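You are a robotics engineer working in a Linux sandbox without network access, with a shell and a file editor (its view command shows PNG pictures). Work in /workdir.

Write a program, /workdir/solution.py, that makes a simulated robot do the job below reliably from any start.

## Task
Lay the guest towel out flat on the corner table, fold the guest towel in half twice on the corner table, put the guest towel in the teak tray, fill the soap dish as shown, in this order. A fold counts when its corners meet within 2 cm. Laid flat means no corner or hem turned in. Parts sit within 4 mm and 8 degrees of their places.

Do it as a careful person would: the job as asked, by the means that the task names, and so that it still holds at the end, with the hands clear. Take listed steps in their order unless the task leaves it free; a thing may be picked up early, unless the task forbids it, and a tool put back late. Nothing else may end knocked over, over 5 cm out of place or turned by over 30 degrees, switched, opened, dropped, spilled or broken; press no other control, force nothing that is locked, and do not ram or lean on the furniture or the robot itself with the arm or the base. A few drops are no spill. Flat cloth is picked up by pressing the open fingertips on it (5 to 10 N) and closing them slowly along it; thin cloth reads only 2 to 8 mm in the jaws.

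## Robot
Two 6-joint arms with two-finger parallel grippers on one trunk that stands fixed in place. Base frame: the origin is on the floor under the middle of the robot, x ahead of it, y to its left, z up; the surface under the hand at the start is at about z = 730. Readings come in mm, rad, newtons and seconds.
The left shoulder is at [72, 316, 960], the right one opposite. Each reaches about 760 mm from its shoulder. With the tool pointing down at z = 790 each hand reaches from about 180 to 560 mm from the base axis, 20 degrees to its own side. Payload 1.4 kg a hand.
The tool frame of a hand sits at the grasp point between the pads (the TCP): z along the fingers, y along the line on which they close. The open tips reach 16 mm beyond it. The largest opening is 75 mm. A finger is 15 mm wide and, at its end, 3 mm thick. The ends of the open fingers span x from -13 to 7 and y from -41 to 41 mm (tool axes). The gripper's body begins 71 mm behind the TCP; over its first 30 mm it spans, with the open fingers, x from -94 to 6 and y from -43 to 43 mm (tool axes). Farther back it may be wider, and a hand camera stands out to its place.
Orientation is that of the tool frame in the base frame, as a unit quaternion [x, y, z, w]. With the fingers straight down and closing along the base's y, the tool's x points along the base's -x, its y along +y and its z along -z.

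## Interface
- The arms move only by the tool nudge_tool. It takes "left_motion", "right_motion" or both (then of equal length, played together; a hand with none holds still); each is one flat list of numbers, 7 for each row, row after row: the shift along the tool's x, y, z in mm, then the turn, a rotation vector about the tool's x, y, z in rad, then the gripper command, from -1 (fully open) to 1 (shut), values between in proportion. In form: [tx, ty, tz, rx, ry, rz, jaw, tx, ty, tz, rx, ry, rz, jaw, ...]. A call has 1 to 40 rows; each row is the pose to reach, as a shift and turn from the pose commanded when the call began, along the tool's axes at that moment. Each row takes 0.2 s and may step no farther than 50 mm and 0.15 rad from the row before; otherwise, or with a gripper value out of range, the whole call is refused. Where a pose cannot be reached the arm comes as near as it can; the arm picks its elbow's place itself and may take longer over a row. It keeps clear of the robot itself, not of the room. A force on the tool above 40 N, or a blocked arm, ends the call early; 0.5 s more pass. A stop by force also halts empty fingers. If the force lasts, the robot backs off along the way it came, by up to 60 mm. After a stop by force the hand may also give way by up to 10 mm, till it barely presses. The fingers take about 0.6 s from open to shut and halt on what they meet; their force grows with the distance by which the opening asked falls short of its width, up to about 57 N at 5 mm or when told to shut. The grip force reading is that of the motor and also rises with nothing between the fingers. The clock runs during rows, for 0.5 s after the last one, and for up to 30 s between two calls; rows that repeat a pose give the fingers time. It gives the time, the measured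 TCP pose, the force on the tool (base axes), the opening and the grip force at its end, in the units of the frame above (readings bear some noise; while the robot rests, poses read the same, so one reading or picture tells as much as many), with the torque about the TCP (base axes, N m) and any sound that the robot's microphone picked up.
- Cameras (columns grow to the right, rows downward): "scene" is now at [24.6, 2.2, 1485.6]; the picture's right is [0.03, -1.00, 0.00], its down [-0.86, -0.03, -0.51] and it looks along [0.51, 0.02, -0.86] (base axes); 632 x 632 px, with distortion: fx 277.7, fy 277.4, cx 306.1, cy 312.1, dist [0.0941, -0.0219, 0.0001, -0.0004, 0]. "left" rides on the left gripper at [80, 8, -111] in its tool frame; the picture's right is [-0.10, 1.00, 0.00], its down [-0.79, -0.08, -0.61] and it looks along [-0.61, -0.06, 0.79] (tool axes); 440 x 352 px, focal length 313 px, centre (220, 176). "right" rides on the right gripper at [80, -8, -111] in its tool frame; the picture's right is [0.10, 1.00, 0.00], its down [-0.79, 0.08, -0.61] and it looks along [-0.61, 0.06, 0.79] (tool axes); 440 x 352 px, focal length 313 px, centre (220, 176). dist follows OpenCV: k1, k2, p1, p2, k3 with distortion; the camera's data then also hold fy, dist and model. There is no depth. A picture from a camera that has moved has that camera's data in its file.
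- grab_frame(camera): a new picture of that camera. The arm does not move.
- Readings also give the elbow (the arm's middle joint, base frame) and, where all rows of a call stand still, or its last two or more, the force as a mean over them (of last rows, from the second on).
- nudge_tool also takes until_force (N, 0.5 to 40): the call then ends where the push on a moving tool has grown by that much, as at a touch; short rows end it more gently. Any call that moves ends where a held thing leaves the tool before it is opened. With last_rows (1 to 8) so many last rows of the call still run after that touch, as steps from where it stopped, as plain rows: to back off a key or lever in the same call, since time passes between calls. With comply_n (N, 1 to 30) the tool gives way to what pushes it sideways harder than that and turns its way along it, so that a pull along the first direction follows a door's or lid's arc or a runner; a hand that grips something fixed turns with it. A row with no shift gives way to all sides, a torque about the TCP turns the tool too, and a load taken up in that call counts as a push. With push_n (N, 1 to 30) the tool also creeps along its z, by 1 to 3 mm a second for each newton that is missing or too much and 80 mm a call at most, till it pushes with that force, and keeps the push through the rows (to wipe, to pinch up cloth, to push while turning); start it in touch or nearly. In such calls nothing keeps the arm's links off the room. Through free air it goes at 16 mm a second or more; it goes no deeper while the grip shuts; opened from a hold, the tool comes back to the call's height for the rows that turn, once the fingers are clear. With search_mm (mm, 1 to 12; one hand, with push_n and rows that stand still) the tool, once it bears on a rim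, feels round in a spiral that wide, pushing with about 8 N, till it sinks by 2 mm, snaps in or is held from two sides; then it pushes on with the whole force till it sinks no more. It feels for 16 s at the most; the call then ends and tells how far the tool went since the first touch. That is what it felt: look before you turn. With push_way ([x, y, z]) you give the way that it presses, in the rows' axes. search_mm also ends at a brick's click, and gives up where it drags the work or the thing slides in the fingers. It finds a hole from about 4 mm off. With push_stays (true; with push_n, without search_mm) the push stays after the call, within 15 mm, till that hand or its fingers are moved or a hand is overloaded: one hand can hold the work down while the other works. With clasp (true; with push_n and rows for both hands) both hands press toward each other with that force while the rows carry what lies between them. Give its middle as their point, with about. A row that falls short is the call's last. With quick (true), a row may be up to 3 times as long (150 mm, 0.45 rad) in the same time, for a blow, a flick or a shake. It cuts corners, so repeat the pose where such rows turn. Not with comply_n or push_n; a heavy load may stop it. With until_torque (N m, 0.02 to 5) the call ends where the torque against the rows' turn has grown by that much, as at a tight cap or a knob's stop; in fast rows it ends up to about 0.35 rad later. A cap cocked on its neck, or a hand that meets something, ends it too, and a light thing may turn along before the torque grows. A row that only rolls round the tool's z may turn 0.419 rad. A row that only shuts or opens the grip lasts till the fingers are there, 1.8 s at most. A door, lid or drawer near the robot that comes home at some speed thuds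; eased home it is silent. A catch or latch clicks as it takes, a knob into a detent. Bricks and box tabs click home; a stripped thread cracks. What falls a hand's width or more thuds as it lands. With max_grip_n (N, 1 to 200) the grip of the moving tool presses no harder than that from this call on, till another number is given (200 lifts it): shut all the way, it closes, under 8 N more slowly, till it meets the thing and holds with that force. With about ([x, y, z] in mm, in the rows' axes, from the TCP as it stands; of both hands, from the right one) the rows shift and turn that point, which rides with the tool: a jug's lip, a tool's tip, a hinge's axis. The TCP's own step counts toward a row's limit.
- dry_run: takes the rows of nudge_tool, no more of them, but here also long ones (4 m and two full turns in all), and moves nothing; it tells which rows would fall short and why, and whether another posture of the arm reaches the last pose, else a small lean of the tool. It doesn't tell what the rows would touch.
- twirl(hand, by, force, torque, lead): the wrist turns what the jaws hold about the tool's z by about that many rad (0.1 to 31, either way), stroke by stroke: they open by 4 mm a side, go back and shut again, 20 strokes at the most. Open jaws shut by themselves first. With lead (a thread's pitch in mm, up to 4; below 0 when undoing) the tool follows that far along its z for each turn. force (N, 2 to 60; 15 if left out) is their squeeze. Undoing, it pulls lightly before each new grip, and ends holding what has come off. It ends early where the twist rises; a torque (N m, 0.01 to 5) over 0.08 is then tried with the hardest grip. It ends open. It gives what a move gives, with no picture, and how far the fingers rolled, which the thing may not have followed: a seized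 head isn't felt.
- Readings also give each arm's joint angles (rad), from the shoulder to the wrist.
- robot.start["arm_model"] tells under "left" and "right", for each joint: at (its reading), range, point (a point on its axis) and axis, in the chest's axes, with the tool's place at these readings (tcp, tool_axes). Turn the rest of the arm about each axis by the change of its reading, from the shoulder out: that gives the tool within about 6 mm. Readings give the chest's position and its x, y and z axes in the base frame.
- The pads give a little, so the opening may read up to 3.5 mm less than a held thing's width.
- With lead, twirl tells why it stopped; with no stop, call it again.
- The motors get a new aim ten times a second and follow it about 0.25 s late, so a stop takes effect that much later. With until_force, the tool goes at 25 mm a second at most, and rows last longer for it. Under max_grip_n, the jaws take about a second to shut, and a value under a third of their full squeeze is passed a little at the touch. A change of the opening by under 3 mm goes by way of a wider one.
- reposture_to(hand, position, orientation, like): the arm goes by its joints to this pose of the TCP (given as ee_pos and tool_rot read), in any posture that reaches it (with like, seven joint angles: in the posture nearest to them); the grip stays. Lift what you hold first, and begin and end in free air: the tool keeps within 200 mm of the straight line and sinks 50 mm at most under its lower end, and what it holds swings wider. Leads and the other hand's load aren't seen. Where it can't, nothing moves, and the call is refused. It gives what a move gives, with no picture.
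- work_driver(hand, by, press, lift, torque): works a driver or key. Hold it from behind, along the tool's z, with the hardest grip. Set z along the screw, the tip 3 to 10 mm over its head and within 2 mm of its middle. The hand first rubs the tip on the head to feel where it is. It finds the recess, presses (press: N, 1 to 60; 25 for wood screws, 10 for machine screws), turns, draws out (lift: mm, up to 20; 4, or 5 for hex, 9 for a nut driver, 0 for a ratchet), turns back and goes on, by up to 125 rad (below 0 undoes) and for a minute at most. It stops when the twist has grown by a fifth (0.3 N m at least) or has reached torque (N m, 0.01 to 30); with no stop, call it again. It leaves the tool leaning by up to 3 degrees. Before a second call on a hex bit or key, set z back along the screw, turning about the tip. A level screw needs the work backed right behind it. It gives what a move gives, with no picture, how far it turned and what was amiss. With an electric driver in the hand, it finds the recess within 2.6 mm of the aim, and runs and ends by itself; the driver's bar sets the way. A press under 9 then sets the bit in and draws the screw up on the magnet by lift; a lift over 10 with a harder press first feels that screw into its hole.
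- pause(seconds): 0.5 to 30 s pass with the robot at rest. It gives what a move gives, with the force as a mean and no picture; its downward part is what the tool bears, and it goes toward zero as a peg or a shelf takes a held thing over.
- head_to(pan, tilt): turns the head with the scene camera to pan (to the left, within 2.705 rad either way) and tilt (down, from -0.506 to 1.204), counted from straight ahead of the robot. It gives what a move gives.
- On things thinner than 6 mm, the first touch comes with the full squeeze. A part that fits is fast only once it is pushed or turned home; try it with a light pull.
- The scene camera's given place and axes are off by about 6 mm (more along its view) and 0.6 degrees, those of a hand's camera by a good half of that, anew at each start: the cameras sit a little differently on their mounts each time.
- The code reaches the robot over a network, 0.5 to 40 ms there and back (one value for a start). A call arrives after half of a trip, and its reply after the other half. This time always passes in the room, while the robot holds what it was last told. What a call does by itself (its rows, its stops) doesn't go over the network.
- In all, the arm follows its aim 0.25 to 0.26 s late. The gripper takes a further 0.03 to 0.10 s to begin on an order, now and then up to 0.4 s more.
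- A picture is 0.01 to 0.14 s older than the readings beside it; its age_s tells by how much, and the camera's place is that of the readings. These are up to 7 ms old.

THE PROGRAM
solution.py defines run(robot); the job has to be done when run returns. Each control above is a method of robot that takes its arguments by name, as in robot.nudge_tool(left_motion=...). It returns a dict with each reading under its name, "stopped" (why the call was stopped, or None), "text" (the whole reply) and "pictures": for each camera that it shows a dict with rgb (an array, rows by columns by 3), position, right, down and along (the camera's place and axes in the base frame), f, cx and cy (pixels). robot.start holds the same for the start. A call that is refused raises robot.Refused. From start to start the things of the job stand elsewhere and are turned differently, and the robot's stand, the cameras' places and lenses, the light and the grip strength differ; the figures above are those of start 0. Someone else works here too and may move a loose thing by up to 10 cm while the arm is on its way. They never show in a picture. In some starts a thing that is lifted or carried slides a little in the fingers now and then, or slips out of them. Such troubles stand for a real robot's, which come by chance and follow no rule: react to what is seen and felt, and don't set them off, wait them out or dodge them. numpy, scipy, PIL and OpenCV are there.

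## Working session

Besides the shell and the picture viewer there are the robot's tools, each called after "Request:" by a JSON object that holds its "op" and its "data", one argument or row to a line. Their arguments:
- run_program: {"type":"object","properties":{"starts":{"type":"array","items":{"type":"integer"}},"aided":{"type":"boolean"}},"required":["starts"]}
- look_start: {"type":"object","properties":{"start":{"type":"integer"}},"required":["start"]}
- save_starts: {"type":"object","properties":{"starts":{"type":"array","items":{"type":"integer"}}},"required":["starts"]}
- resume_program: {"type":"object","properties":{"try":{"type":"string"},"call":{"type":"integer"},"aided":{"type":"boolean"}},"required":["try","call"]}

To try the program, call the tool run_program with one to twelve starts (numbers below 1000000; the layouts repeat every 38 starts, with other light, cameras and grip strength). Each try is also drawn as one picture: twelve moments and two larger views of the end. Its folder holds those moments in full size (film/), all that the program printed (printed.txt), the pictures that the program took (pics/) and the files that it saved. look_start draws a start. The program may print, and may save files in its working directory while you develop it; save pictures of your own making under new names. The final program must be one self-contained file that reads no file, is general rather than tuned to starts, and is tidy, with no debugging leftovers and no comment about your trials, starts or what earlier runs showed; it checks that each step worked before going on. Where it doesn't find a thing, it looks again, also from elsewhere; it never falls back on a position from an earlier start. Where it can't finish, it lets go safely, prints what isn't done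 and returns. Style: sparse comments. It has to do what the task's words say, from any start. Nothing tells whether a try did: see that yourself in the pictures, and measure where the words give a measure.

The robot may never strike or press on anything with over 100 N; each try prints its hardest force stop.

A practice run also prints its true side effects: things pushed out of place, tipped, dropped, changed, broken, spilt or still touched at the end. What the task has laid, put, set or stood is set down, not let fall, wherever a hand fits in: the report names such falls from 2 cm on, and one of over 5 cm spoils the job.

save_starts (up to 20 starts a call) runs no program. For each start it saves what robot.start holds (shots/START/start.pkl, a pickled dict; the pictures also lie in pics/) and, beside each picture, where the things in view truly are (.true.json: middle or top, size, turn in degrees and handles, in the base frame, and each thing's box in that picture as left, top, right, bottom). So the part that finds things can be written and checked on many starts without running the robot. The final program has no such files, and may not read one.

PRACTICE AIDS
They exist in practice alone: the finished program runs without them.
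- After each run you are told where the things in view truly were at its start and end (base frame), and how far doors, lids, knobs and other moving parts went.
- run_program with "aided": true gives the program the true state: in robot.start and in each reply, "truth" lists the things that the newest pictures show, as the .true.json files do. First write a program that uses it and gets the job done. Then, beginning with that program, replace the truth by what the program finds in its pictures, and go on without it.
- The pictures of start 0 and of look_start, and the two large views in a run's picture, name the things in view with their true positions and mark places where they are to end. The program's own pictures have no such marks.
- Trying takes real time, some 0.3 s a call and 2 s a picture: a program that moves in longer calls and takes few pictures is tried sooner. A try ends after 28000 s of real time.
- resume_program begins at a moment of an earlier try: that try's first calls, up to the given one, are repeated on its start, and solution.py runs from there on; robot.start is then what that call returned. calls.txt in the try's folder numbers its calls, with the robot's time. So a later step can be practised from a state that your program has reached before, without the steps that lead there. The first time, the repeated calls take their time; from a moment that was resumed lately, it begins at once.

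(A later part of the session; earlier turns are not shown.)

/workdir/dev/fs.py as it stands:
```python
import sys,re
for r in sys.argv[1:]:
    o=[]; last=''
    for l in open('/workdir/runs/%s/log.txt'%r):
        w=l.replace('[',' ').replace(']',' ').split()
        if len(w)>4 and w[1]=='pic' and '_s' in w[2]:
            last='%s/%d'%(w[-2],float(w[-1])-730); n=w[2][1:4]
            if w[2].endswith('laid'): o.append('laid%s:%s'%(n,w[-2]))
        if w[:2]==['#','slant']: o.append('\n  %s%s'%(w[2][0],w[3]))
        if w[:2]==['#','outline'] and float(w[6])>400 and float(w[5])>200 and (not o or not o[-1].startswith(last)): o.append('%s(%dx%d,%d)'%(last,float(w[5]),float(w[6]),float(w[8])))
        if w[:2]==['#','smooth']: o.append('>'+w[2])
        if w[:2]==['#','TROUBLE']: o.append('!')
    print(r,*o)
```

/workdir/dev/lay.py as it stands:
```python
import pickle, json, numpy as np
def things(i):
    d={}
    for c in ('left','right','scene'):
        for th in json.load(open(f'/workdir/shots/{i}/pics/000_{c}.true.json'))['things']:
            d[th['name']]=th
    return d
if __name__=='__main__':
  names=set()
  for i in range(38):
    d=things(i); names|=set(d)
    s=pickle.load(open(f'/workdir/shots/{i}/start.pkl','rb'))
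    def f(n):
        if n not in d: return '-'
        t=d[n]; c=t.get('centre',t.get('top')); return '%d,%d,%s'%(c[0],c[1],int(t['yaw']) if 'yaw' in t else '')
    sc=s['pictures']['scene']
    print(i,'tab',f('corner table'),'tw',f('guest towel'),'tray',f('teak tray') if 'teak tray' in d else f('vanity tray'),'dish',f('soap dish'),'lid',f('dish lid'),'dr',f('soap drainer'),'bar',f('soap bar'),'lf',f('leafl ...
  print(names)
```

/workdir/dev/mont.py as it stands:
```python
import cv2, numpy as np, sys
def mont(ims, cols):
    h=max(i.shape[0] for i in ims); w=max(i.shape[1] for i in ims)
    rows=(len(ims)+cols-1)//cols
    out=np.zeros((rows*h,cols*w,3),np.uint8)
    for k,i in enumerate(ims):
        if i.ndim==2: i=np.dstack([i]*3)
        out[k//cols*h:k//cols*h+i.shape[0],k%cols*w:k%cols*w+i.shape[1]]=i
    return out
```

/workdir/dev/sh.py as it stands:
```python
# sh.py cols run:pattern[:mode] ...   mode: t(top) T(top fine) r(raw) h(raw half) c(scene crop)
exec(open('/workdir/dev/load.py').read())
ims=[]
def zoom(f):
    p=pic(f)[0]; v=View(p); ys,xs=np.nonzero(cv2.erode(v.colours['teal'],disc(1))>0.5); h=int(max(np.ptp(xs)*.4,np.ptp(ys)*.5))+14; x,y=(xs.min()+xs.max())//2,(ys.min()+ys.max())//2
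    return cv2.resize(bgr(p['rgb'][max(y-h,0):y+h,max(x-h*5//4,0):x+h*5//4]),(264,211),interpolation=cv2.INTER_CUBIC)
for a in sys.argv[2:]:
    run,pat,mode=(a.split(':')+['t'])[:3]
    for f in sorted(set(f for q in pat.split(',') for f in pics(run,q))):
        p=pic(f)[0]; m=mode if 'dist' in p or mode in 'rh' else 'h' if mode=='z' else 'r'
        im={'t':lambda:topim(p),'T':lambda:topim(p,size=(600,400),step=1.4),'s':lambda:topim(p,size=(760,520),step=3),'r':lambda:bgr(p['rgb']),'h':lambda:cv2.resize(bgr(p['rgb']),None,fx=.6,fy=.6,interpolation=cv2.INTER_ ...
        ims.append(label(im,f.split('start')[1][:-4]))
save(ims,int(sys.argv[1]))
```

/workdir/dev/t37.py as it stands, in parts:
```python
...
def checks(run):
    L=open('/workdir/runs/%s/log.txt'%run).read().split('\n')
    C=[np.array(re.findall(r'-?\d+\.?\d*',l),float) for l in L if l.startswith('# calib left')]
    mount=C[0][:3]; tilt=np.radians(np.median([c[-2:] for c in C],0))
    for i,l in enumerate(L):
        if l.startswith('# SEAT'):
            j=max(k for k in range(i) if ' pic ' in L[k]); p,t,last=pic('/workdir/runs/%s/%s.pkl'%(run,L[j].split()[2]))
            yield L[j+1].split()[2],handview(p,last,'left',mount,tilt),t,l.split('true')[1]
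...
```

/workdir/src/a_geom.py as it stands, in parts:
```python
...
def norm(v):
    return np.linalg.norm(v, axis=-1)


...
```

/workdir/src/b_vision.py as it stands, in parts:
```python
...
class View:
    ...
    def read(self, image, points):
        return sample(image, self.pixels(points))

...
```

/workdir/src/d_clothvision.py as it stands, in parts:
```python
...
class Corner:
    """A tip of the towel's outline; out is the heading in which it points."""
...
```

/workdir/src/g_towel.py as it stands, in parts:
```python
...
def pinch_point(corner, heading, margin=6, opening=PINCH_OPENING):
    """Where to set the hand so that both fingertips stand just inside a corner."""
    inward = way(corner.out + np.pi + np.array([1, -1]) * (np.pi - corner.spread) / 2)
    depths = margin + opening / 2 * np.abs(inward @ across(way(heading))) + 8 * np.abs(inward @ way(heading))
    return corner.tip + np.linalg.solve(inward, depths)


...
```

```bash
cd /workdir; python3 dev/t42.py 093_start{69,56,57,73,54,51}; python3 dev/fs.py 093_start{69,56,57,73,54,51}; grep -n "# stretch\|# pinch\|TROUBLE\|_diag" runs/093_start56/log.txt | awk '/stretch/{l=$0;next}{if(l)print l; l=""; print}' | cut -c1-130 | head -40
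```

```text
093/69 s-1 F1 fix[  3 -18] mov[-8 -6] | F2 al[3,0,-8] lat[-17,2,3] z[3,9,12,20] adj 19 max 23 | T al[27,22,12] lat[-10,10,13] z[20,16,28,36] adj 28 max 28
093/56 s-1 F1 fix[ -3 -12] mov[-3 17] | F2 al[-2,8,-6] lat[-11,-12,31] z[3,9,17,33] adj 44 max 44 | T al[-4,10,15] lat[-3,-2,51] z[9,14,9,9] adj 53 max 57
093/57 s+1 F1 fix[ 5 -6] mov[-9 -4] | F2 al[4,5,-11] lat[-5,-2,-4] z[3,8,14,26] adj 16 max 16 | T al[5,5,-15] lat[3,10,9] z[9,12,19,35] adj 20 max 20
093/73 s-1 F1 fix[ 6 -7] mov[-10  -9] | F2 al[5,1,-11] lat[-6,-5,3] z[3,11,16,20] adj 14 max 18 | T al[13,8,-5] lat[4,7,9] z[9,12,21,29] adj 13 max 18
093/54 s+1 F1 fix[ 6 -6] mov[-6 -6] | F2 al[6,-1,-16] lat[-4,-5,-1] z[3,8,14,21] adj 16 max 22 | T al[13,6,-10] lat[-7,-12,-10] z[9,9,22,28] adj 16 max 23
093/51 s+1 F1 fix[ 8 -7] mov[-11 -12] | F2 al[4,11,-4] lat[-1,-6,2] z[3,8,11,19] adj 17 max 17 | T al[6,10,-6] lat[0,4,12] z[9,13,17,25] adj 17 max 17
093_start69 ! 
  r-0.85 laid031:0.78 0.92/42(314x497,41) >1 0.99/17(301x503,21) >-1 0.99/7(300x507,12) ! 
  r-0.88 laid069:0.71 0.86/30(300x488,69) >-1 0.99/6(299x506,14) ! ! ! !
093_start56 ! ! 
  r-0.79 laid065:0.79 0.96/33(307x489,32) >1 0.96/33(306x489,33) >-1 1.0/8(293x489,10) ! ! ! ! !
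093_start57 
  r-0.87 laid024:0.77 0.81/32(276x494,28) >1 0.84/23(262x508,18) >-1 0.85/20(257x511,12) >1 0.84/18(257x508,15) >-1 0.87/17(260x505,9) >1 0.85/17(256x508,11) ! 0.85/17(256x508,11) 
  r-0.83 laid056:0.8 0.93/29(319x496,30) >1 0.99/10(302x500,16) ! 
  r0.61 laid101:0.86 0.96/7(308x497,24) >1 1.0/7(301x502,18) !
093_start73 
  r-0.82 laid024:0.81 0.96/7(314x500,25) >1 0.99/8(306x504,18) ! ! 
  r0.82 laid076:0.93 0.99/7(308x505,16) !
093_start54 
  l-0.85 laid028:0.91 0.98/10(307x498,24) >1 0.99/10(304x500,16) ! ! ! ! !
093_start51 
  l-0.67 laid024:0.89 0.97/10(308x494,19) !
47:# pinch right [ 309.5 -435.6] seen [ 21. -18.] fit 0.52 [-108.5  105.8 -108.5   -0.    -0. ]
59:# pinch left [ 335.5 -172.8] seen [ 25.  -21.8] fit 0.49 [  72.9   53.6 -102.8   -5.6  -24.6]
82:# stretch 493.13 481.34
83:63 pic p020_s_diag [[456,-46,1009],[452,-466,787],[461,-625,1030],[507,-188,810]] 0.19 1030.0
96:# pinch right [ 311.4 -353.6] seen [ 22.8 -24. ] fit 0.66 [-75.   45.6 -75.    0.   -0. ]
122:# stretch 495.59 477.25
123:91 pic p024_s_diag [[455,-52,1003],[455,-485,823],[467,-649,1026],[488,-203,822]] 0.18 1028.0
136:# pinch left [ 298.7 -197.2] seen [ 27.8 -26. ] fit 0.39 [ 94.9  62.8 -85.1   2.2 -25.1]
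161:# stretch 498.99 480.53
162:120 pic p028_s_diag [[447,-69,1005],[450,-497,820],[455,-648,1023],[484,-229,783]] 0.17 1031.0
168:# TROUBLE the towel does not come open
198:# pinch left [285.6  18.5] seen [ 14.8 -11.2] fit 0.52 [116.2  75.6 -64.2   0.   -0. ]
210:# pinch right [ 274.7 -251.2] seen [ 27.  -20.5] fit 0.48 [ -92.8   91.6 -101.4   -0.    -0. ]
234:# stretch 444.79 430.79
235:174 pic p041_s_diag [[464,-158,1037],[431,-568,963],[445,-565,848],[474,-111,968]] 0.23 1049.0
252:# pinch left [ 267.4 -196.1] seen [ 27. -18.] fit 0.40 [100.4  86.1 -73.5   6.5 -22. ]
274:# stretch 410.6 398.53
275:205 pic p047_s_diag [[492,-166,1003],[416,-538,986],[478,-599,848],[529,-159,982]] 0.2 1040.0
288:# pinch right [ 287.7 -290.5] seen [ 17. -14.] fit 0.67 [-109.   120.3 -109.    -0.    -0. ]
312:# stretch 473.99 453.21
313:231 pic p051_s_diag [[489,-138,996],[445,-548,871],[480,-613,894],[493,-135,899]] 0.15 1032.0
320:# TROUBLE the towel does not come open
335:# pinch right [ 246.7 -272.3] seen [14.  -2.8] fit 0.87 [97.9 88.  99.3 -1.4 -0.2]
346:# pinch left [ 241.  -148.8] seen [ 22.  -13.5] fit 0.50 [126.2  85.6 -67.    3.6  -8.4]
370:# stretch 570.72 553.09
371:275 pic p061_s_diag [[469,-474,780],[490,-46,1006],[510,-211,791],[470,-597,993]] 0.17 1018.0
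383:# pinch right [ 242.2 -450.7] seen [ 13.5 -19. ] fit 0.81 [-174.    91.7 -139.    -0.    -0. ]
395:# stretch 440.87 424.2
653:# TROUBLE the bar is not in the fingers
677:# TROUBLE the bar is not in the fingers
701:# TROUBLE the bar is not in the fingers
725:# TROUBLE the bar is not in the fingers
749:# TROUBLE the bar is not in the fingers
```

```bash
cd /workdir && ls runs/093_start56 | grep "^p0[0-6].*_s" | tr '\n' ' '; echo;  ls runs/093_start73 | grep "^p0[0-9].*_s" | tr '\n' ' '
```

```text
p001_s.pkl p002_s.pkl p009_s.pkl p010_s.pkl p011_s.pkl p014_s.pkl p015_s.pkl p017_s_hang.pkl p018_s.pkl p020_s_diag.pkl p021_s_hang.pkl p022_s.pkl p024_s_diag.pkl p025_s_hang.pkl p026_s.pkl p028_s_diag.pkl p029_s_hang.pkl p030_s.pkl p031_s.pkl p032_s.pkl p035_s.pkl p036_s.pkl p038_s_hang.pkl p039_s.pkl p041_s_diag.pkl p042_s_hang.pkl p043_s.pkl p044_s_hang.pkl p045_s.pkl p047_s_diag.pkl p048_s_hang.pkl p049_s.pkl p051_s_diag.pkl p052_s_hang.pkl p053_s.pkl p054_s.pkl p055_s.pkl p056_s.pkl p058_s_hang.pkl p059_s.pkl p061_s_diag.pkl p062_s.pkl p063_s.pkl p065_s_laid.pkl p066_s.pkl p069_s.pkl 
p001_s.pkl p002_s.pkl p009_s.pkl p010_s.pkl p011_s.pkl p014_s.pkl p015_s.pkl p017_s_hang.pkl p018_s.pkl p020_s_diag.pkl p021_s.pkl p022_s.pkl p024_s_laid.pkl p025_s.pkl p028_s.pkl p029_s.pkl p032_s.pkl p033_s_down.pkl p034_s_fold1.pkl p035_s.pkl p036_s.pkl p037_s.pkl p038_s.pkl p039_s.pkl p041_s_hang.pkl p042_s.pkl p044_s_diag.pkl p045_s_hang.pkl p046_s.pkl p048_s_diag.pkl p049_s_hang.pkl p050_s.pkl p052_s_diag.pkl p053_s_hang.pkl p054_s.pkl p055_s.pkl p056_s.pkl p057_s.pkl p059_s_hang.pkl p060_s.pkl p061_s_hang.pkl p062_s.pkl p064_s_diag.pkl p065_s_hang.pkl p066_s.pkl p068_s_diag.pkl p069_s_hang.pkl p070_s.pkl p072_s_diag.pkl p073_s.pkl p074_s.pkl p076_s_laid.pkl p077_s.pkl p078_s.pkl p081_s.pkl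 p082_s_down.pkl p083_s_fold1.pkl p084_s.pkl p090_s_fold2.pkl p091_s.pkl p092_s.pkl p099_s_tray.pkl 
```

```bash
cd /workdir && python3 dev/sh.py 6 093_start56:018,020,022,024,026,039,041,045,047,049,059,061:s 093_start73:042,044,046,048,050,052,062,064,066,068,070,072:s; grep "# stretch\|_diag" runs/093_start73/log.txt runs/093_start57/log.txt runs/093_start69/log.txt -h | awk '/stretch/{l=$0;next}{print l, $0}' | cut -c1-130
```

```text
# stretch 584.98 566.12 63 pic p020_s_diag [[530,20,1018],[515,-401,800],[528,-578,1028],[538,-134,822]] 0.17 1037.0
# stretch 455.01 441.9 161 pic p044_s_diag [[523,-3,991],[526,-458,850],[518,-475,910],[530,-24,1024]] 0.27 1031.0
# stretch 442.35 429.72 188 pic p048_s_diag [[533,-12,1000],[519,-450,845],[526,-465,915],[525,-24,1033]] 0.28 1033.0
# stretch 336.24 323.83 209 pic p052_s_diag [[544,-74,982],[539,-478,870],[485,-436,929],[524,-78,1025]] 0.25 1025.0
# stretch 499.38 484.71 258 pic p064_s_diag [[528,-578,979],[523,-130,807],[540,9,1020],[542,-437,808]] 0.15 1031.0
# stretch 425.57 414.55 280 pic p068_s_diag [[530,-501,1016],[564,-134,795],[541,-32,1024],[553,-439,812]] 0.23 1033.0
# stretch 531.34 516.16 309 pic p072_s_diag [[537,-550,1015],[550,-138,796],[542,27,1021],[529,-427,822]] 0.17 1033.0
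# stretch 570.78 552.32 64 pic p020_s_diag [[581,130,965],[571,-264,795],[584,-459,1006],[578,-18,798]] 0.14 1021.0
# stretch 528.52 513.01 206 pic p052_s_diag [[617,-45,805],[597,-444,1018],[605,-313,797],[583,127,1003]] 0.21 1023.0
# stretch 445.09 430.25 346 pic p089_s_diag [[560,-344,1019],[558,49,942],[589,121,851],[550,-157,919]] 0.17 1030.0
# stretch 502.56 484.04 374 pic p093_s_diag [[556,-316,768],[599,85,945],[593,-1,891],[560,-406,991]] 0.17 1031.0
# stretch 522.01 509.0 403 pic p097_s_diag [[598,-237,806],[557,125,1016],[561,-32,808],[559,-451,1000]] 0.2 1031.0
# stretch 558.68 542.3 114 pic p027_s_diag [[456,-47,988],[468,-493,780],[487,-649,1027],[474,-215,805]] 0.15 1027.0
# stretch 487.24 475.43 248 pic p061_s_diag [[471,-553,880],[492,-80,979],[492,-120,996],[487,-576,874]] 0.25 1020.0
# stretch 548.03 533.2 276 pic p065_s_diag [[524,-486,783],[487,-56,977],[488,-208,804],[509,-639,975]] 0.18 1016.0
```

View /workdir/v/s.png

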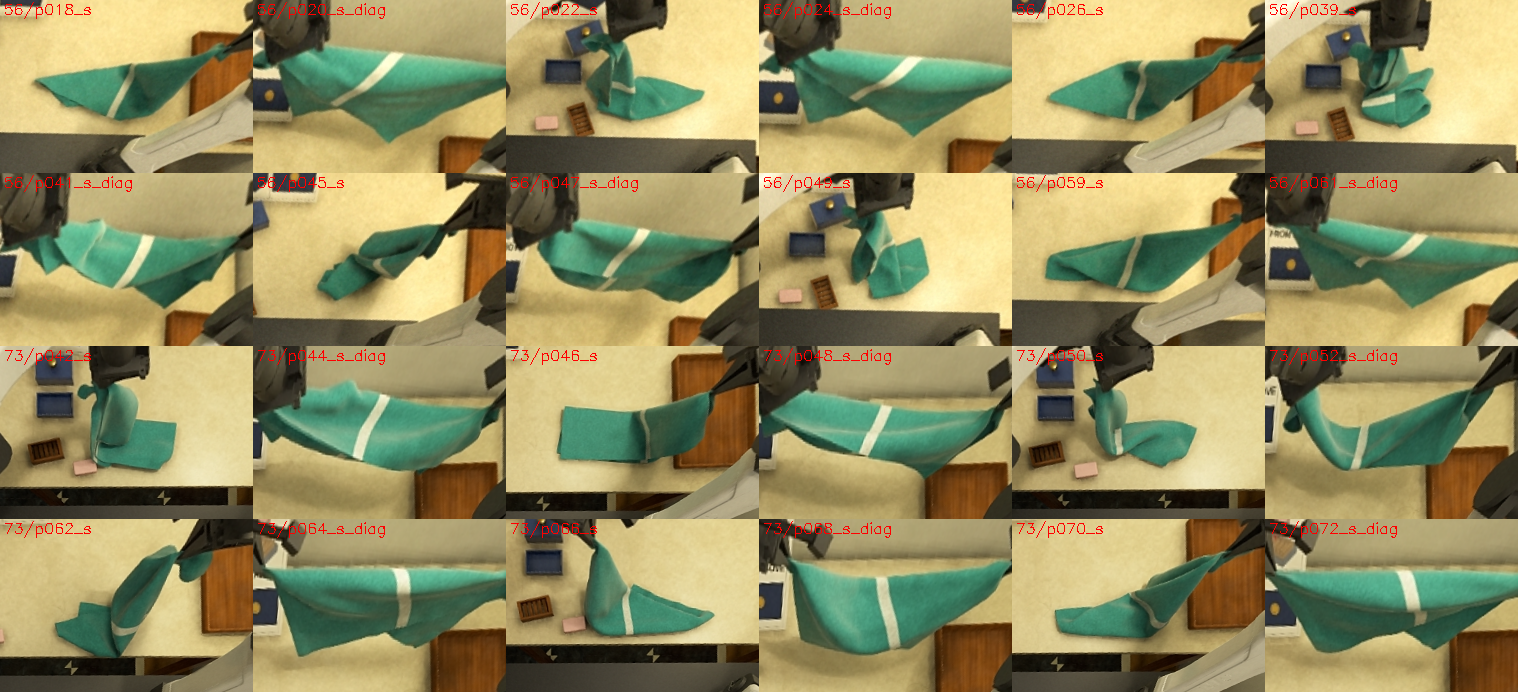

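```bash
cd /workdir/dev && cat > t44.py <<'E'
exec(open('load.py').read())
import re,os
num=lambda s:[float(x) for x in re.findall(r'-?\d+\.?\d*',s)]
R=[]
for d in sorted(glob.glob('/workdir/runs/0[6-9]*_start*')):
    if int(os.path.basename(d)[:3])<70 or not os.path.exists(d+'/log.txt'): continue
    ins={};seq=[]
    for l in open(d+'/log.txt'):
        if l.startswith('# pinch'):
            v=num(l); c=Corner(np.zeros(2),np.radians(v[5])); c.spread=np.radians(v[6]); p=pinch_point(c,np.radians(v[7]))
            ins[l.split()[2]]=(norm(p),abs(np.sin(c.out-np.radians(v[7])))); seq=[]
        if l.startswith('# stretch'): seq.append(num(l))
        if '_diag' in l and len(ins)==2 and seq:
            K=np.array(num(l.split('_diag')[1])[:12]).reshape(4,3); D=max(norm(K[0]-K[2]),norm(K[1]-K[3])); zz=np.sort(K[:,2])
            s=1.5*seq[-1][1]-.5*seq[-1][0]
            R.append((s+ins['left'][0]+ins['right'][0],'%s s%d in%d,%d D%d dz%d lag%s'%(os.path.basename(d).replace('_start','/'),s,ins['left'][0],ins['right'][0],D,zz[2]-zz[1],[int(a-b) for a,b in seq][-7:])))
for r in sorted(R): print(int(r[0]),r[1].replace(', ',','))
E
python3 t44.py
```

```text
402 093/73 s317 in41,43 D429 dz53 lag[6,8,10,12]
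478 093/56 s392 in44,41 D460 dz4 lag[2,5,3,5,5,8,12]
506 093/73 s423 in41,42 D465 dz85 lag[0,3,2,3,2,4,12]
507 093/57 s422 in41,43 D495 dz23 lag[0,1,2,5,6,7,14]
512 091/24 s429 in38,44 D499 dz94 lag[2,5,2,3,6,6,11]
516 093/56 s423 in51,41 D459 dz5 lag[8,7,8,8,7,9,14]
517 093/56 s442 in44,29 D485 dz5 lag[4,4,1,1,3,9,20]
521 093/73 s435 in43,42 D478 dz81 lag[6,9,8,7,9,10,13]
522 093/73 s409 in42,70 D469 dz204 lag[5,8,8,7,11]
559 093/69 s469 in39,50 D507 dz99 lag[-8,-3,0,4,6,6,11]
559 093/73 s477 in42,39 D588 dz171 lag[4,4,5,7,1,7,14]
570 091/24 s483 in42,44 D574 dz89 lag[2,3,4,2,5,5,13]
573 078/21 s491 in41,40 D581 dz139 lag[0,0,-1,2,4,10,20]
577 093/57 s474 in41,61 D494 dz54 lag[-5,-2,1,2,5,10,18]
583 093/56 s475 in72,35 D579 dz199 lag[2,1,2,3,5,7,11]
586 091/24 s510 in42,34 D569 dz15 lag[4,3,3,4,5,5,12]
594 078/21 s510 in42,40 D597 dz182 lag[4,5,7,5,6,10,16]
602 091/13 s498 in62,41 D591 dz163 lag[0,0,1,5,3,6,11]
604 093/57 s502 in41,61 D576 dz192 lag[5,4,7,5,9,9,13]
605 091/5 s509 in58,37 D599 dz198 lag[0,2,1,4,5,9,14]
606 078/2 s525 in43,37 D597 dz191 lag[4,4,6,4,4,10,14]
606 093/51 s504 in61,40 D597 dz180 lag[1,1,2,3,4,9,17]
607 093/69 s525 in39,41 D583 dz171 lag[3,5,5,4,6,9,14]
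610 093/54 s524 in42,43 D594 dz191 lag[1,2,3,4,5,6,11]
614 093/57 s505 in42,66 D571 dz198 lag[2,4,7,5,7,9,15]
616 091/19 s530 in47,39 D594 dz210 lag[2,4,5,3,7,7,13]
616 091/31 s512 in45,58 D540 dz185 lag[3,0,3,5,7,9,14]
617 078/10 s538 in43,34 D590 dz196 lag[0,1,4,4,4,7,12]
618 093/56 s471 in62,85 D579 dz185 lag[3,3,3,4,5,10,18]
621 078/17 s537 in42,41 D609 dz202 lag[2,5,3,4,6,10,15]
622 078/16 s537 in41,43 D616 dz186 lag[2,0,0,3,6,9,17]
623 093/73 s508 in43,70 D577 dz193 lag[1,3,1,6,7,10,15]
624 091/35 s514 in75,34 D592 dz194 lag[1,2,2,1,5,9,14]
625 093/69 s534 in52,38 D604 dz183 lag[4,5,4,7,8,10,16]
626 093/56 s468 in72,85 D597 dz180 lag[2,2,4,4,8,9,18]
628 078/10 s545 in46,36 D599 dz183 lag[0,1,0,3,2,7,12]
631 093/57 s543 in49,38 D590 dz167 lag[3,4,4,4,5,9,18]
631 093/73 s556 in37,37 D598 dz196 lag[0,3,4,4,8,10,18]
631 093/56 s544 in44,43 D551 dz202 lag[4,4,6,5,7,7,17]
643 091/31 s558 in46,38 D595 dz184 lag[3,3,5,7,8,9,16]
```

```bash
cd /workdir && for s in 69 56 57 73; do echo == $s; grep "# spots\|# hem\|# drag\|# target\|# end\|TROUBLE the towel\|_fold\|_down\|keep" runs/093_start$s/log.txt | sed 's/array//g; s/  */ /g' | cut -c1-150; done
```

```text
== 69
@ keep flat call 168
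# spots {'left': ([-25. , 23.6]), 'right': ([-25. , -18.2])} {'left': ([ -8.8, -15. , 6. ]), 'right': ([-20.8, -22.5, 3. ])}
# hem [-12. 10.2] 3.29 {'left': ([ 238.8, -110. ]), 'right': ([ 266.6, -611.9])}
185 pic p043_s_down [[240,-114,733],[285,-604,732],[282,-615,734],[268,-127,738]] 0.44 760.0
188 pic p044_s_fold1 [[242,-112,733],[262,-603,733],[257,-616,745],[249,-125,739]] 0.47 756.0
@ keep strip call 190
# end [-3.8 21.2] 0.68
# drag -1 0.0 0.6
# end [0. 0.] 0.0 [ 232.9 -603.7]
# target [-11.8 -2.8] 0.46
209 pic p050_r_down
212 pic p051_s_fold2 [[240,-588,760],[260,-586,733],[254,-599,745],[244,-595,752]] 0.23 779.0
# TROUBLE the towel is out of shape
@ keep flat call 319
# spots {'left': ([-25. , 23.2]), 'right': ([-25. , -17.2])} {'left': ([-11. , -16. , 4.9]), 'right': ([-15.5, -24.5, 3.2])}
# hem [-9. 10.5] 0.43 {'left': ([243. , -82.8]), 'right': ([ 248.9, -585.8])}
336 pic p078_s_down [[232,-584,733],[248,-91,734],[276,-98,738],[265,-591,736]] 0.51 761.0
339 pic p079_s_fold1 [[234,-585,733],[256,-89,734],[262,-97,739],[252,-589,739]] 0.51 751.0
@ keep strip call 341
# end [-6.5 19.5] 0.6
# drag -1 0.0 0.7
# end [0. 0.] 0.0 [ 236.8 -583.7]
# target [-21.2 -4. ] 0.41
358 pic p085_r_down
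361 pic p086_s_fold2 [[229,-571,733],[226,-563,750],[227,-571,742],[246,-575,739]] 0.27 768.0
@ keep q call 363
369 pic p090_s_fold2 [[229,-571,733],[226,-563,750],[227,-571,742],[246,-575,739]] 0.27 768.0
@ keep q call 370
# end [-16. -15.5] 0.52
388 pic p097_r_down
@ keep tray call 395
== 56
# TROUBLE the towel does not come open
# TROUBLE the towel does not come open
@ keep flat call 334
# spots {'left': ([-25. , 21.4]), 'right': ([-25. , -19.2])} {'left': ([ 20. , -11. , 4.2]), 'right': ([ 15.5, -22.5, 1.4])}
# hem [-23. 6.] -5.16 {'left': ([269.6, -72.8]), 'right': ([ 195.5, -555.2])}
350 pic p077_s_down [[203,-573,733],[325,-96,732],[309,-96,743],[235,-577,738]] 0.47 759.0
353 pic p078_s_fold1 [[204,-574,733],[304,-91,733],[287,-91,747],[216,-573,740]] 0.49 756.0
@ keep strip call 355
# end [12. 0.5] 0.63
# drag -1 0.0 0.7
# end [0. 0.] 0.0 [ 177.9 -555.9]
# target [ 15. -12.] 0.52
372 pic p084_r_down
375 pic p085_s_fold2 [[204,-575,733],[175,-563,763],[214,-585,747],[215,-575,739]] 0.27 776.0
@ keep q call 377
# end [23.5 -6.8] 0.44
392 pic p092_r_down
@ keep tray call 398
== 57
# TROUBLE the towel does not lie flat
@ keep flat call 251
# spots {'left': ([-25. , 20.4]), 'right': ([-25., -21.])} {'left': ([-22. , -6.5, -2.3]), 'right': ([-14. , -10. , 1.8])}
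# hem [-9.3 -0.2] -3.15 {'left': ([386.1, 78.3]), 'right': ([ 384.8, -424.9])}
268 pic p065_s_down [[389,76,742],[398,-412,739],[374,-421,733],[404,73,732]] 0.46 761.0
271 pic p066_s_fold1 [[367,82,750],[382,-410,742],[373,-419,733],[379,76,733]] 0.48 755.0
@ keep strip call 273
# end [-9.5 -4.8] 0.6
# drag 1 163.07 0.7
# end [41.2 10. ] -6.02 [376.4 -31.2]
# target [-18. 9.5] 0.52
292 pic p073_r_down
295 pic p074_s_fold2 [[359,-33,746],[369,-34,752],[434,-269,763],[389,-26,733]] 0.26 783.0
# TROUBLE the towel is out of shape
@ keep flat call 445
# spots {'left': ([-25. , 20.7]), 'right': ([-25. , -19.9])} {'left': ([-22. , -5.2, -2.7]), 'right': ([-15.8, -5. , 1.5])}
# hem [-3. -0.] -1.0 {'left': ([369.8, 99.5]), 'right': ([ 370.5, -405.5])}
463 pic p110_s_down [[362,-401,733],[355,96,733],[373,96,737],[381,-390,738]] 0.49 760.0
466 pic p111_s_fold1 [[368,-401,733],[353,97,733],[359,102,738],[372,-392,739]] 0.51 755.0
@ keep strip call 468
# end [-8. -2.8] 0.6
# drag 1 187.83 0.7
# end [16.7 12. ] 1.72 [352.1 -70.1]
# target [-18. -5.] 0.68
487 pic p118_r_down
490 pic p119_s_fold2 [[346,-88,756],[342,-77,733],[347,-73,738],[344,-72,744]] 0.27 757.0
@ keep q call 492
# end [-14. 9.2] 0.5
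512 pic p126_r_down
@ keep tray call 518
== 73
@ keep flat call 104
# spots {'left': ([-25. , 21.8]), 'right': ([-25. , -22.1])} {'left': ([1. , 3.8, 3.1]), 'right': ([-2. , 10.5, -0.8])}
# hem [-12.3 -1. ] 2.29 {'left': ([290.6, -36.4]), 'right': ([ 310.3, -550.2])}
123 pic p033_s_down [[309,-27,733],[340,-520,733],[330,-538,760],[319,-41,738]] 0.45 774.0
126 pic p034_s_fold1 [[293,-29,733],[330,-519,733],[313,-531,745],[293,-43,746]] 0.46 756.0
# TROUBLE the towel is out of shape
# TROUBLE the towel does not come open
@ keep flat call 336
# spots {'left': ([-25. , 21.7]), 'right': ([-25. , -22.3])} {'left': ([2. , 4.5, 2.8]), 'right': ([-2.5, 14.2, -1.2])}
# hem [-1.2 -0.7] 0.29 {'left': ([287.3, -22.3]), 'right': ([ 286.3, -530.8])}
354 pic p082_s_down [[306,-518,734],[324,-26,735],[289,-14,733],[285,-512,733]] 0.5 761.0
357 pic p083_s_fold1 [[291,-517,742],[296,-24,739],[287,-14,733],[284,-511,733]] 0.52 748.0
@ keep strip call 359
# end [ 0.2 17. ] 0.64
# drag -1 0.0 0.7
# end [0. 0.] 0.0 [ 284.7 -539.1]
# target [-9. 37.5] 0.45
377 pic p089_r_down
380 pic p090_s_fold2 [[287,-513,741],[286,-509,746],[278,-497,750],[281,-508,733]] 0.27 763.0
@ keep q call 382
# end [-9.2 20.5] 0.41
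401 pic p097_r_down
@ keep tray call 407
```

```bash
cd /workdir && python3 dev/sh.py 6 093_start69:039,042,043,045,050,052:z 093_start56:073,076,077,079,084,086:z 093_start57:061,064,067,070,073,075:z 093_start73:029,032,033,035:z 093_start69:077,080:z
```

```text
(no output)
```

View /workdir/v/s.png

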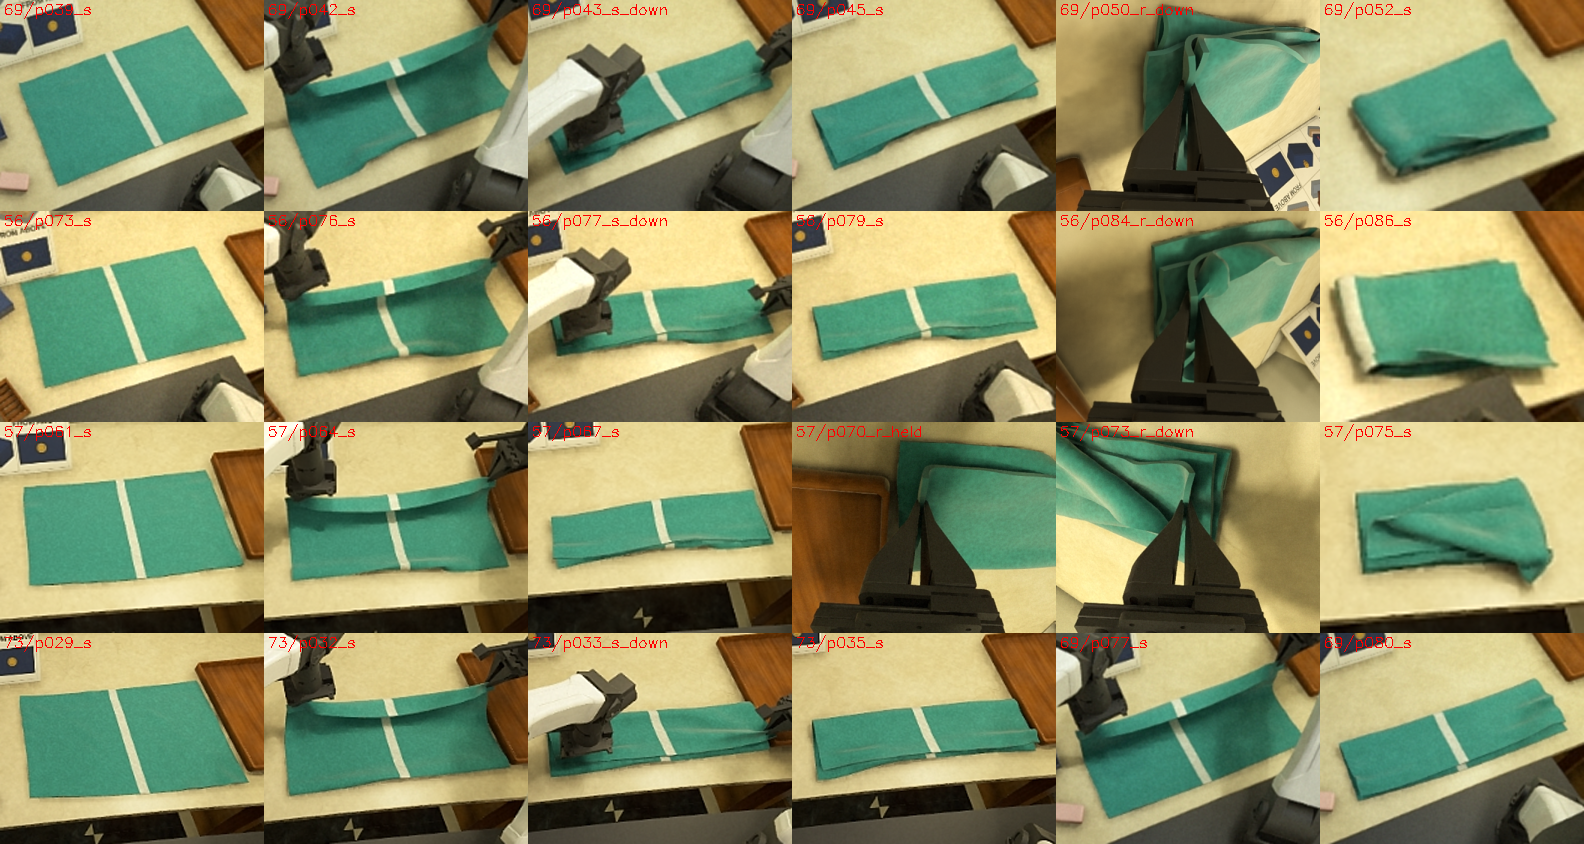

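```bash
cd /workdir && cat src/d_clothvision.py; sed -n 1,75p src/b_vision.py; grep "# outline" runs/093_start73/log.txt | sed -n 4,7p; grep -B4 "# hem" runs/093_start{56,57,54}/log.txt -h | grep " t" | cut -c1-170
```

```text
# ---------------------------------------------------------------- seeing the towel

CLOTH_Z = TABLE_Z + 3
LAYER = 5.0


class Corner:
    """A tip of the towel's outline; out is the heading in which it points."""

    def __init__(self, tip, out, spread=np.pi / 2, fit=0.0):
        self.tip, self.out, self.spread, self.fit = np.array(tip[:2], float), out, spread, fit

    @property
    def quality(self):
        """Near one for a true corner that lies flat."""
        return self.fit - 0.5 * abs(self.spread - np.pi / 2)


def stack_z(layers):
    return CLOTH_Z + (layers - 1) * LAYER / 2


def cloth_evidence(view):
    other = np.max([view.colours[name] for name in ("beige", "wood", "pink", "blue")], 0)
    return view.colours["teal"] - other


def fit_corner(view, guess, search=0, z=CLOTH_Z, length=70):
    """Fits a wedge to the cloth's border near a guessed corner."""
    evidence = cloth_evidence(view)

    def score(wedges, depths=(-4, -1.5, 1.5, 4)):
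        wedges = np.asarray(wedges)[..., None, :]
        edge, along, depth = product([-1, 1], np.linspace(5, length, 14), depths).T
        heading = way(wedges[..., 2] + np.pi + edge * wedges[..., 3] / 2)
        points = wedges[..., :2] + heading * along[:, None] - across(heading) * (edge * depth)[:, None]
        return (view.read(evidence, at_height(points, z)) * np.sign(depth)).mean(-1)

    offsets = np.arange(-search, search + 1, 3.0)
    trials = product(offsets, offsets, np.arange(-2, 3) * 0.1, [0]) + [*guess.tip, guess.out, guess.spread]
    best, fit = climb(score, trials[score(trials, (-7, -3, 3, 7)).argmax()], [2, 2, 0.05, 0.08])
    return Corner(best, best[2], best[3], fit)


def sure_corner(view, guess, search=33, z=CLOTH_Z, length=70):
    corner = fit_corner(view, guess, search, z, length)
    if corner.fit < 0.15:
        raise Trouble("the towel's corner is not where it was")
    return corner


def towel_outline(view, table):
    """Evenly spaced points round the towel, anticlockwise, with its white stripe filled in."""
    grid = Grid(table.grown(60), 2.0)
    teal = np.uint8(view.chart(view.colours["teal"], grid, CLOTH_Z) > 0.5)
    mask = cv2.morphologyEx(cv2.morphologyEx(teal, cv2.MORPH_OPEN, disc(1)), cv2.MORPH_CLOSE, disc(8))
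    contours = cv2.findContours(mask, cv2.RETR_EXTERNAL, cv2.CHAIN_APPROX_NONE)[0]
    contour = max(contours, key=cv2.contourArea, default=None)
    if contour is None or cv2.contourArea(contour) < 500:
        raise Trouble("the towel is not in sight")
    points = ndimage.gaussian_filter1d(grid.xy(contour[::-1, 0]), 1, axis=0, mode="wrap")
    run = np.cumsum(norm(points - np.roll(points, 1, 0)))
    marks = np.arange(0, run[-1], 2.0)
    return np.column_stack([np.interp(marks, run, axis, period=run[-1]) for axis in points.T])


def outline_shift(view, outline, spot):
    """How far the part of an outline round a spot is shifted in this view."""
    near = norm(outline - spot) < 120
    inward = 5 * across(unit(np.roll(outline, -3, 0) - np.roll(outline, 3, 0)))[near]
    shifts, evidence = product(*[np.arange(-36, 37, 3)] * 2), cloth_evidence(view)
    inner, outer = (view.read(evidence, at_height(outline[near] + shifts[:, None] + step, CLOTH_Z)) for step in (inward, -inward))
    return shifts[(inner - outer).sum(1).argmax()]


def find_corners(view, outline):
    """The tips of an outline, the most corner-like first."""
    before, after = unit(np.roll(outline, 20, 0) - outline), unit(np.roll(outline, -20, 0) - outline)
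    spread = (angle_of(before) - angle_of(after)) % (2 * np.pi)
    tips = np.flatnonzero((spread == ndimage.minimum_filter1d(spread, 31, mode="wrap")) & (spread < 2.3))
    guesses = [Corner(outline[k], angle_of(-before[k] - after[k]), spread[k]) for k in tips]
    return sorted((fit_corner(view, guess, 3, length=48) for guess in guesses), key=lambda corner: -corner.quality)


def stripe_slant(view, site):
    """Positive if the white stripe runs to the left as it runs away from the robot."""
    peaks = []
    for slant in (0.55, -0.55):
        teal = view.chart(view.colours["teal"], Grid(Rect(site.centre, site.yaw + slant, (440, 400)), 2.0), CLOTH_Z)
        line = np.minimum(teal[:-18], teal[18:]) - teal[9:-9]
        peaks.append(cv2.blur(line, (40, 3)).max())
    return peaks[0] - peaks[1]


def bounding_rect(outline, yaw):
    """The smallest Rect round an outline, turned as nearly as possible to that yaw."""
    centre, _, degrees = cv2.minAreaRect(np.float32(outline))
    rect = Rect(centre, yaw + wrap(np.radians(degrees) - yaw, np.pi / 2), (0, 0))
    return Rect(centre, rect.yaw, np.ptp(rect.local(outline), axis=0))


def edge_of(rect, end=1):
    """One end of a Rect, as a Rect of no depth whose first axis points outward."""
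    return Rect(rect.world((end * rect.size[0] / 2, 0)), angle_of(end * rect.axes[0]), (0, rect.size[1]))


def corner_at(edge, flank):
    return Corner(edge.world((0, flank * edge.size[1] / 2)), edge.yaw + flank * np.pi / 4)


def fit_hem(view, guess, z):
    """Where the cloth ends, near a guessed edge."""
    evidence, half = cloth_evidence(view), guess.size[1] / 2
    share, depth = product(np.linspace(0.05, 1, 12), [-7, -3, 3, 7]).T
    spots = np.vstack([np.column_stack(spot) * [1, flank] for flank in (1, -1)
                       for spot in ((-depth, share * (half - 8)), (-8 - 60 * share, half - depth))])

    def score(places):
        places = np.asarray(places)[..., None, :]
        out = way(guess.yaw + places[..., 2])
        points = guess.world(places[..., :2]) + out * spots[:, :1] + across(out) * spots[:, 1:]
        return (view.read(evidence, at_height(points, z)) * np.tile(np.sign(depth), 4)).mean(-1)

    trials = product(np.arange(-90, 51, 5), np.arange(-45, 46, 5), np.arange(-4, 5) * 0.05)
    best, _ = climb(score, trials[score(trials).argmax()], [2, 2, 0.02])
    return Rect(guess.world(best[:2]), guess.yaw + best[2], guess.size)


# ---------------------------------------------------------------- pictures

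def sample(image, uv):
    """Interpolates the image at pixel places; zero outside it."""
    flat = np.asarray(uv, np.float32).reshape(-1, 2)
    count = len(flat)
    flat = np.pad(flat, ((0, -count % 512), (0, 0))).reshape(-1, 512, 2)
    values = cv2.remap(image, np.clip(flat, -9, 9999), None, cv2.INTER_LINEAR)
    return values.reshape((-1,) + image.shape[2:])[:count].reshape(np.shape(uv)[:-1] + image.shape[2:])


def ramp(values, zero, one):
    return np.clip((values - zero) / (one - zero), 0, 1).astype(np.float32)


def disc(radius):
    return cv2.getStructuringElement(cv2.MORPH_ELLIPSE, (2 * int(round(radius)) + 1,) * 2)


class View:
    """A picture with its camera, and for each colour how surely a pixel has it."""

    def __init__(self, picture):
        self.rgb = cv2.GaussianBlur(np.asarray(picture["rgb"], np.float32), (0, 0), 0.6)
        self.eye = np.array(picture["position"], float)
        self.axes = np.array([picture["right"], picture["down"], picture["along"]], float).T
        self.focal = np.array([picture["f"], picture.get("fy", picture["f"])], float)
        self.centre = np.array([picture["cx"], picture["cy"]], float)
        self.lens = np.array(picture.get("dist", np.zeros(5)), float)
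        self.colours = self._classify()
        self.clear = np.ones(self.rgb.shape[:2], np.float32)

    def _classify(self):
        red, green, blue = np.moveaxis(np.log(self.rgb + 4), -1, 0)
        warm, cool = red - green, blue - green
        ahead = at_height(product(np.arange(220, 660, 5), np.arange(-500, 600, 5)), TABLE_Z)
        tints = self.read(np.dstack([warm, cool, green]), ahead)
        table = np.array([0.09, -0.39, 5.1])
        tints = tints[(np.abs(tints - table) < [0.14, 0.2, 0.9]).all(1)]
        if len(tints) > 30:
            table = np.median(tints[tints[:, 2] >= np.median(tints[:, 2])], 0)
        warm, cool, light = warm - table[0], cool - table[1], green - table[2]
        lit = ramp(light, -2.7, -2.3)
        self.light = light
        self.tints = {
            "blue": 0.6 * ramp(cool - warm, 0.05, 0.35) + 0.4 * ramp(cool - warm, 0.35, 1.0),
            "wood": ramp(warm, 0.05, 0.4),
            "pink": ramp(warm + cool, 0.03, 0.25) * ramp(warm, -0.04, 0.02),
        }
        return {
            "teal": ramp(warm, -0.2, -0.42) * ramp(cool + warm, 0.1, -0.1) * lit,
            "blue": ramp(cool + warm, 0.0, 0.15) * ramp(cool - warm, 0.45, 0.62) * lit,
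            "wood": ramp(warm, 0.12, 0.26) * ramp(cool, -0.08, -0.22),
            "brass": ramp(warm - cool, -0.1, 0.4),
            "pink": ramp(warm + cool, 0.1, 0.22) * ramp(warm, 0.04, 0.1) * ramp(light, -1.1, -0.8),
            "beige": ramp(np.abs(warm), 0.16, 0.08) * ramp(np.abs(warm + cool), 0.22, 0.1) * ramp(light, -0.8, -0.3),
        }

    def pixels(self, points):
        seen = (np.asarray(points, float) - self.eye) @ self.axes
        x, y = np.moveaxis(seen[..., :2] / np.maximum(seen[..., 2:], 1), -1, 0)
        k1, k2, p1, p2, k3 = self.lens
        r2 = np.minimum(x * x + y * y, 3.5)
        gain = 1 + r2 * (k1 + r2 * (k2 + r2 * k3))
        bent = [x * gain + 2 * p1 * x * y + p2 * (r2 + 2 * x * x), y * gain + p1 * (r2 + 2 * y * y) + 2 * p2 * x * y]
        return np.stack(bent, -1) * self.focal + self.centre

    def read(self, image, points):
        return sample(image, self.pixels(points))

    def chart(self, image, grid, z):
        """The image as seen from straight above, true to scale at height z."""
        return self.read(image, at_height(grid.points, z))

    def cover(self, points):
# outline [ 439.3 -287.5] 0.29 [306. 504.] dent 18.59
# outline [ 439.3 -287.5] 0.29 [306. 504.] dent 18.6
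# outline [ 364.4 -299.6] 2.99 [149.5 526. ] dent 21.16
# outline [ 364.4 -299.6] 2.99 [149.5 526. ] dent 21.47
342 t684  l n3 [277.1 -93.4 778.1] [-95   0   0] F [-1  2  0] g 5.0 r n3 [ 241.1 -553.3  777.3] [-94   0  -1] F [ 2 -2 -1] g 4.3
343 t688  l n15 [ 241.9  -91.2 1013.6] [-95   7 -11] F [ 1 -3  1] g 4.7 r n15 [ 199.3 -556.9 1013.2] [-94   0  -1] F [ 0  0 -1] g 4.3
344 t692  l n16 [ 427.2 -108.2  848.9] [-95   5 -17] F [-6  7 -1] g 4.7 r n16 [ 384.9 -573.4  846.3] [-95   1  -2] F [-5  5  1] g 4.3
261 t482  l n2 [383.1  56.4 772.6] [-88  -1  -2] F [ 4 -3 -2] g 3.9 r n2 [ 403.3 -408.5  775.8] [-88   4   1] F [ 3 -1 -3] g 3.7
262 t486  l n15 [ 340.    51.6 1011.4] [-88   0  -8] F [ 0  0 -1] g 3.9 r n15 [ 365.7 -409.5 1013.2] [-88   4   1] F [ 1 -1  1] g 3.7
263 t490  l n16 [524.1  57.2 841.3] [-88   6  -6] F [-2  2  1] g 3.9 r n16 [ 554.4 -401.7  846.3] [-87   5   1] F [-4  1  0] g 3.7
455 t855  l n2 [381.9  75.9 771.8] [-89  -2  -2] F [-2  1 -2] g 3.9 r n2 [ 381.2 -381.9  776.7] [-89   5   1] F [ 0  0 -2] g 4.1
456 t859  l n15 [ 332.9   70.  1006.4] [-89   0  -5] F [ 1 -1  0] g 3.9 r n15 [ 347.1 -384.9 1012.9] [-88   4   1] F [ 4 -1  1] g 4.1
457 t863  l n16 [517.8  72.8 843.4] [-89   1  -9] F [-8  3 -1] g 3.9 r n16 [ 537.3 -385.4  846.5] [-89   5   1] F [-1  0  1] g 4.1
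146 t250  l n2 [379.7 261.9 772.8] [-91  -3   0] F [ 0 -1 -1] g 3.6 r n2 [ 380.7 -182.2  776.7] [90  3  1] F [-1 -1 -1] g 4.0
147 t254  l n15 [ 341.1  259.5 1009. ] [-91  -2   0] F [ 0  0 -2] g 3.6 r n15 [ 343.  -181.5 1011.9] [90  3  1] F [-1  0 -1] g 4.0
148 t257  l n16 [528.3 257.6 843.8] [-90  -2   0] F [-2  0  1] g 3.6 r n16 [ 531.  -182.1  845.9] [90  3  1] F [-2  0  0] g 4.0
```

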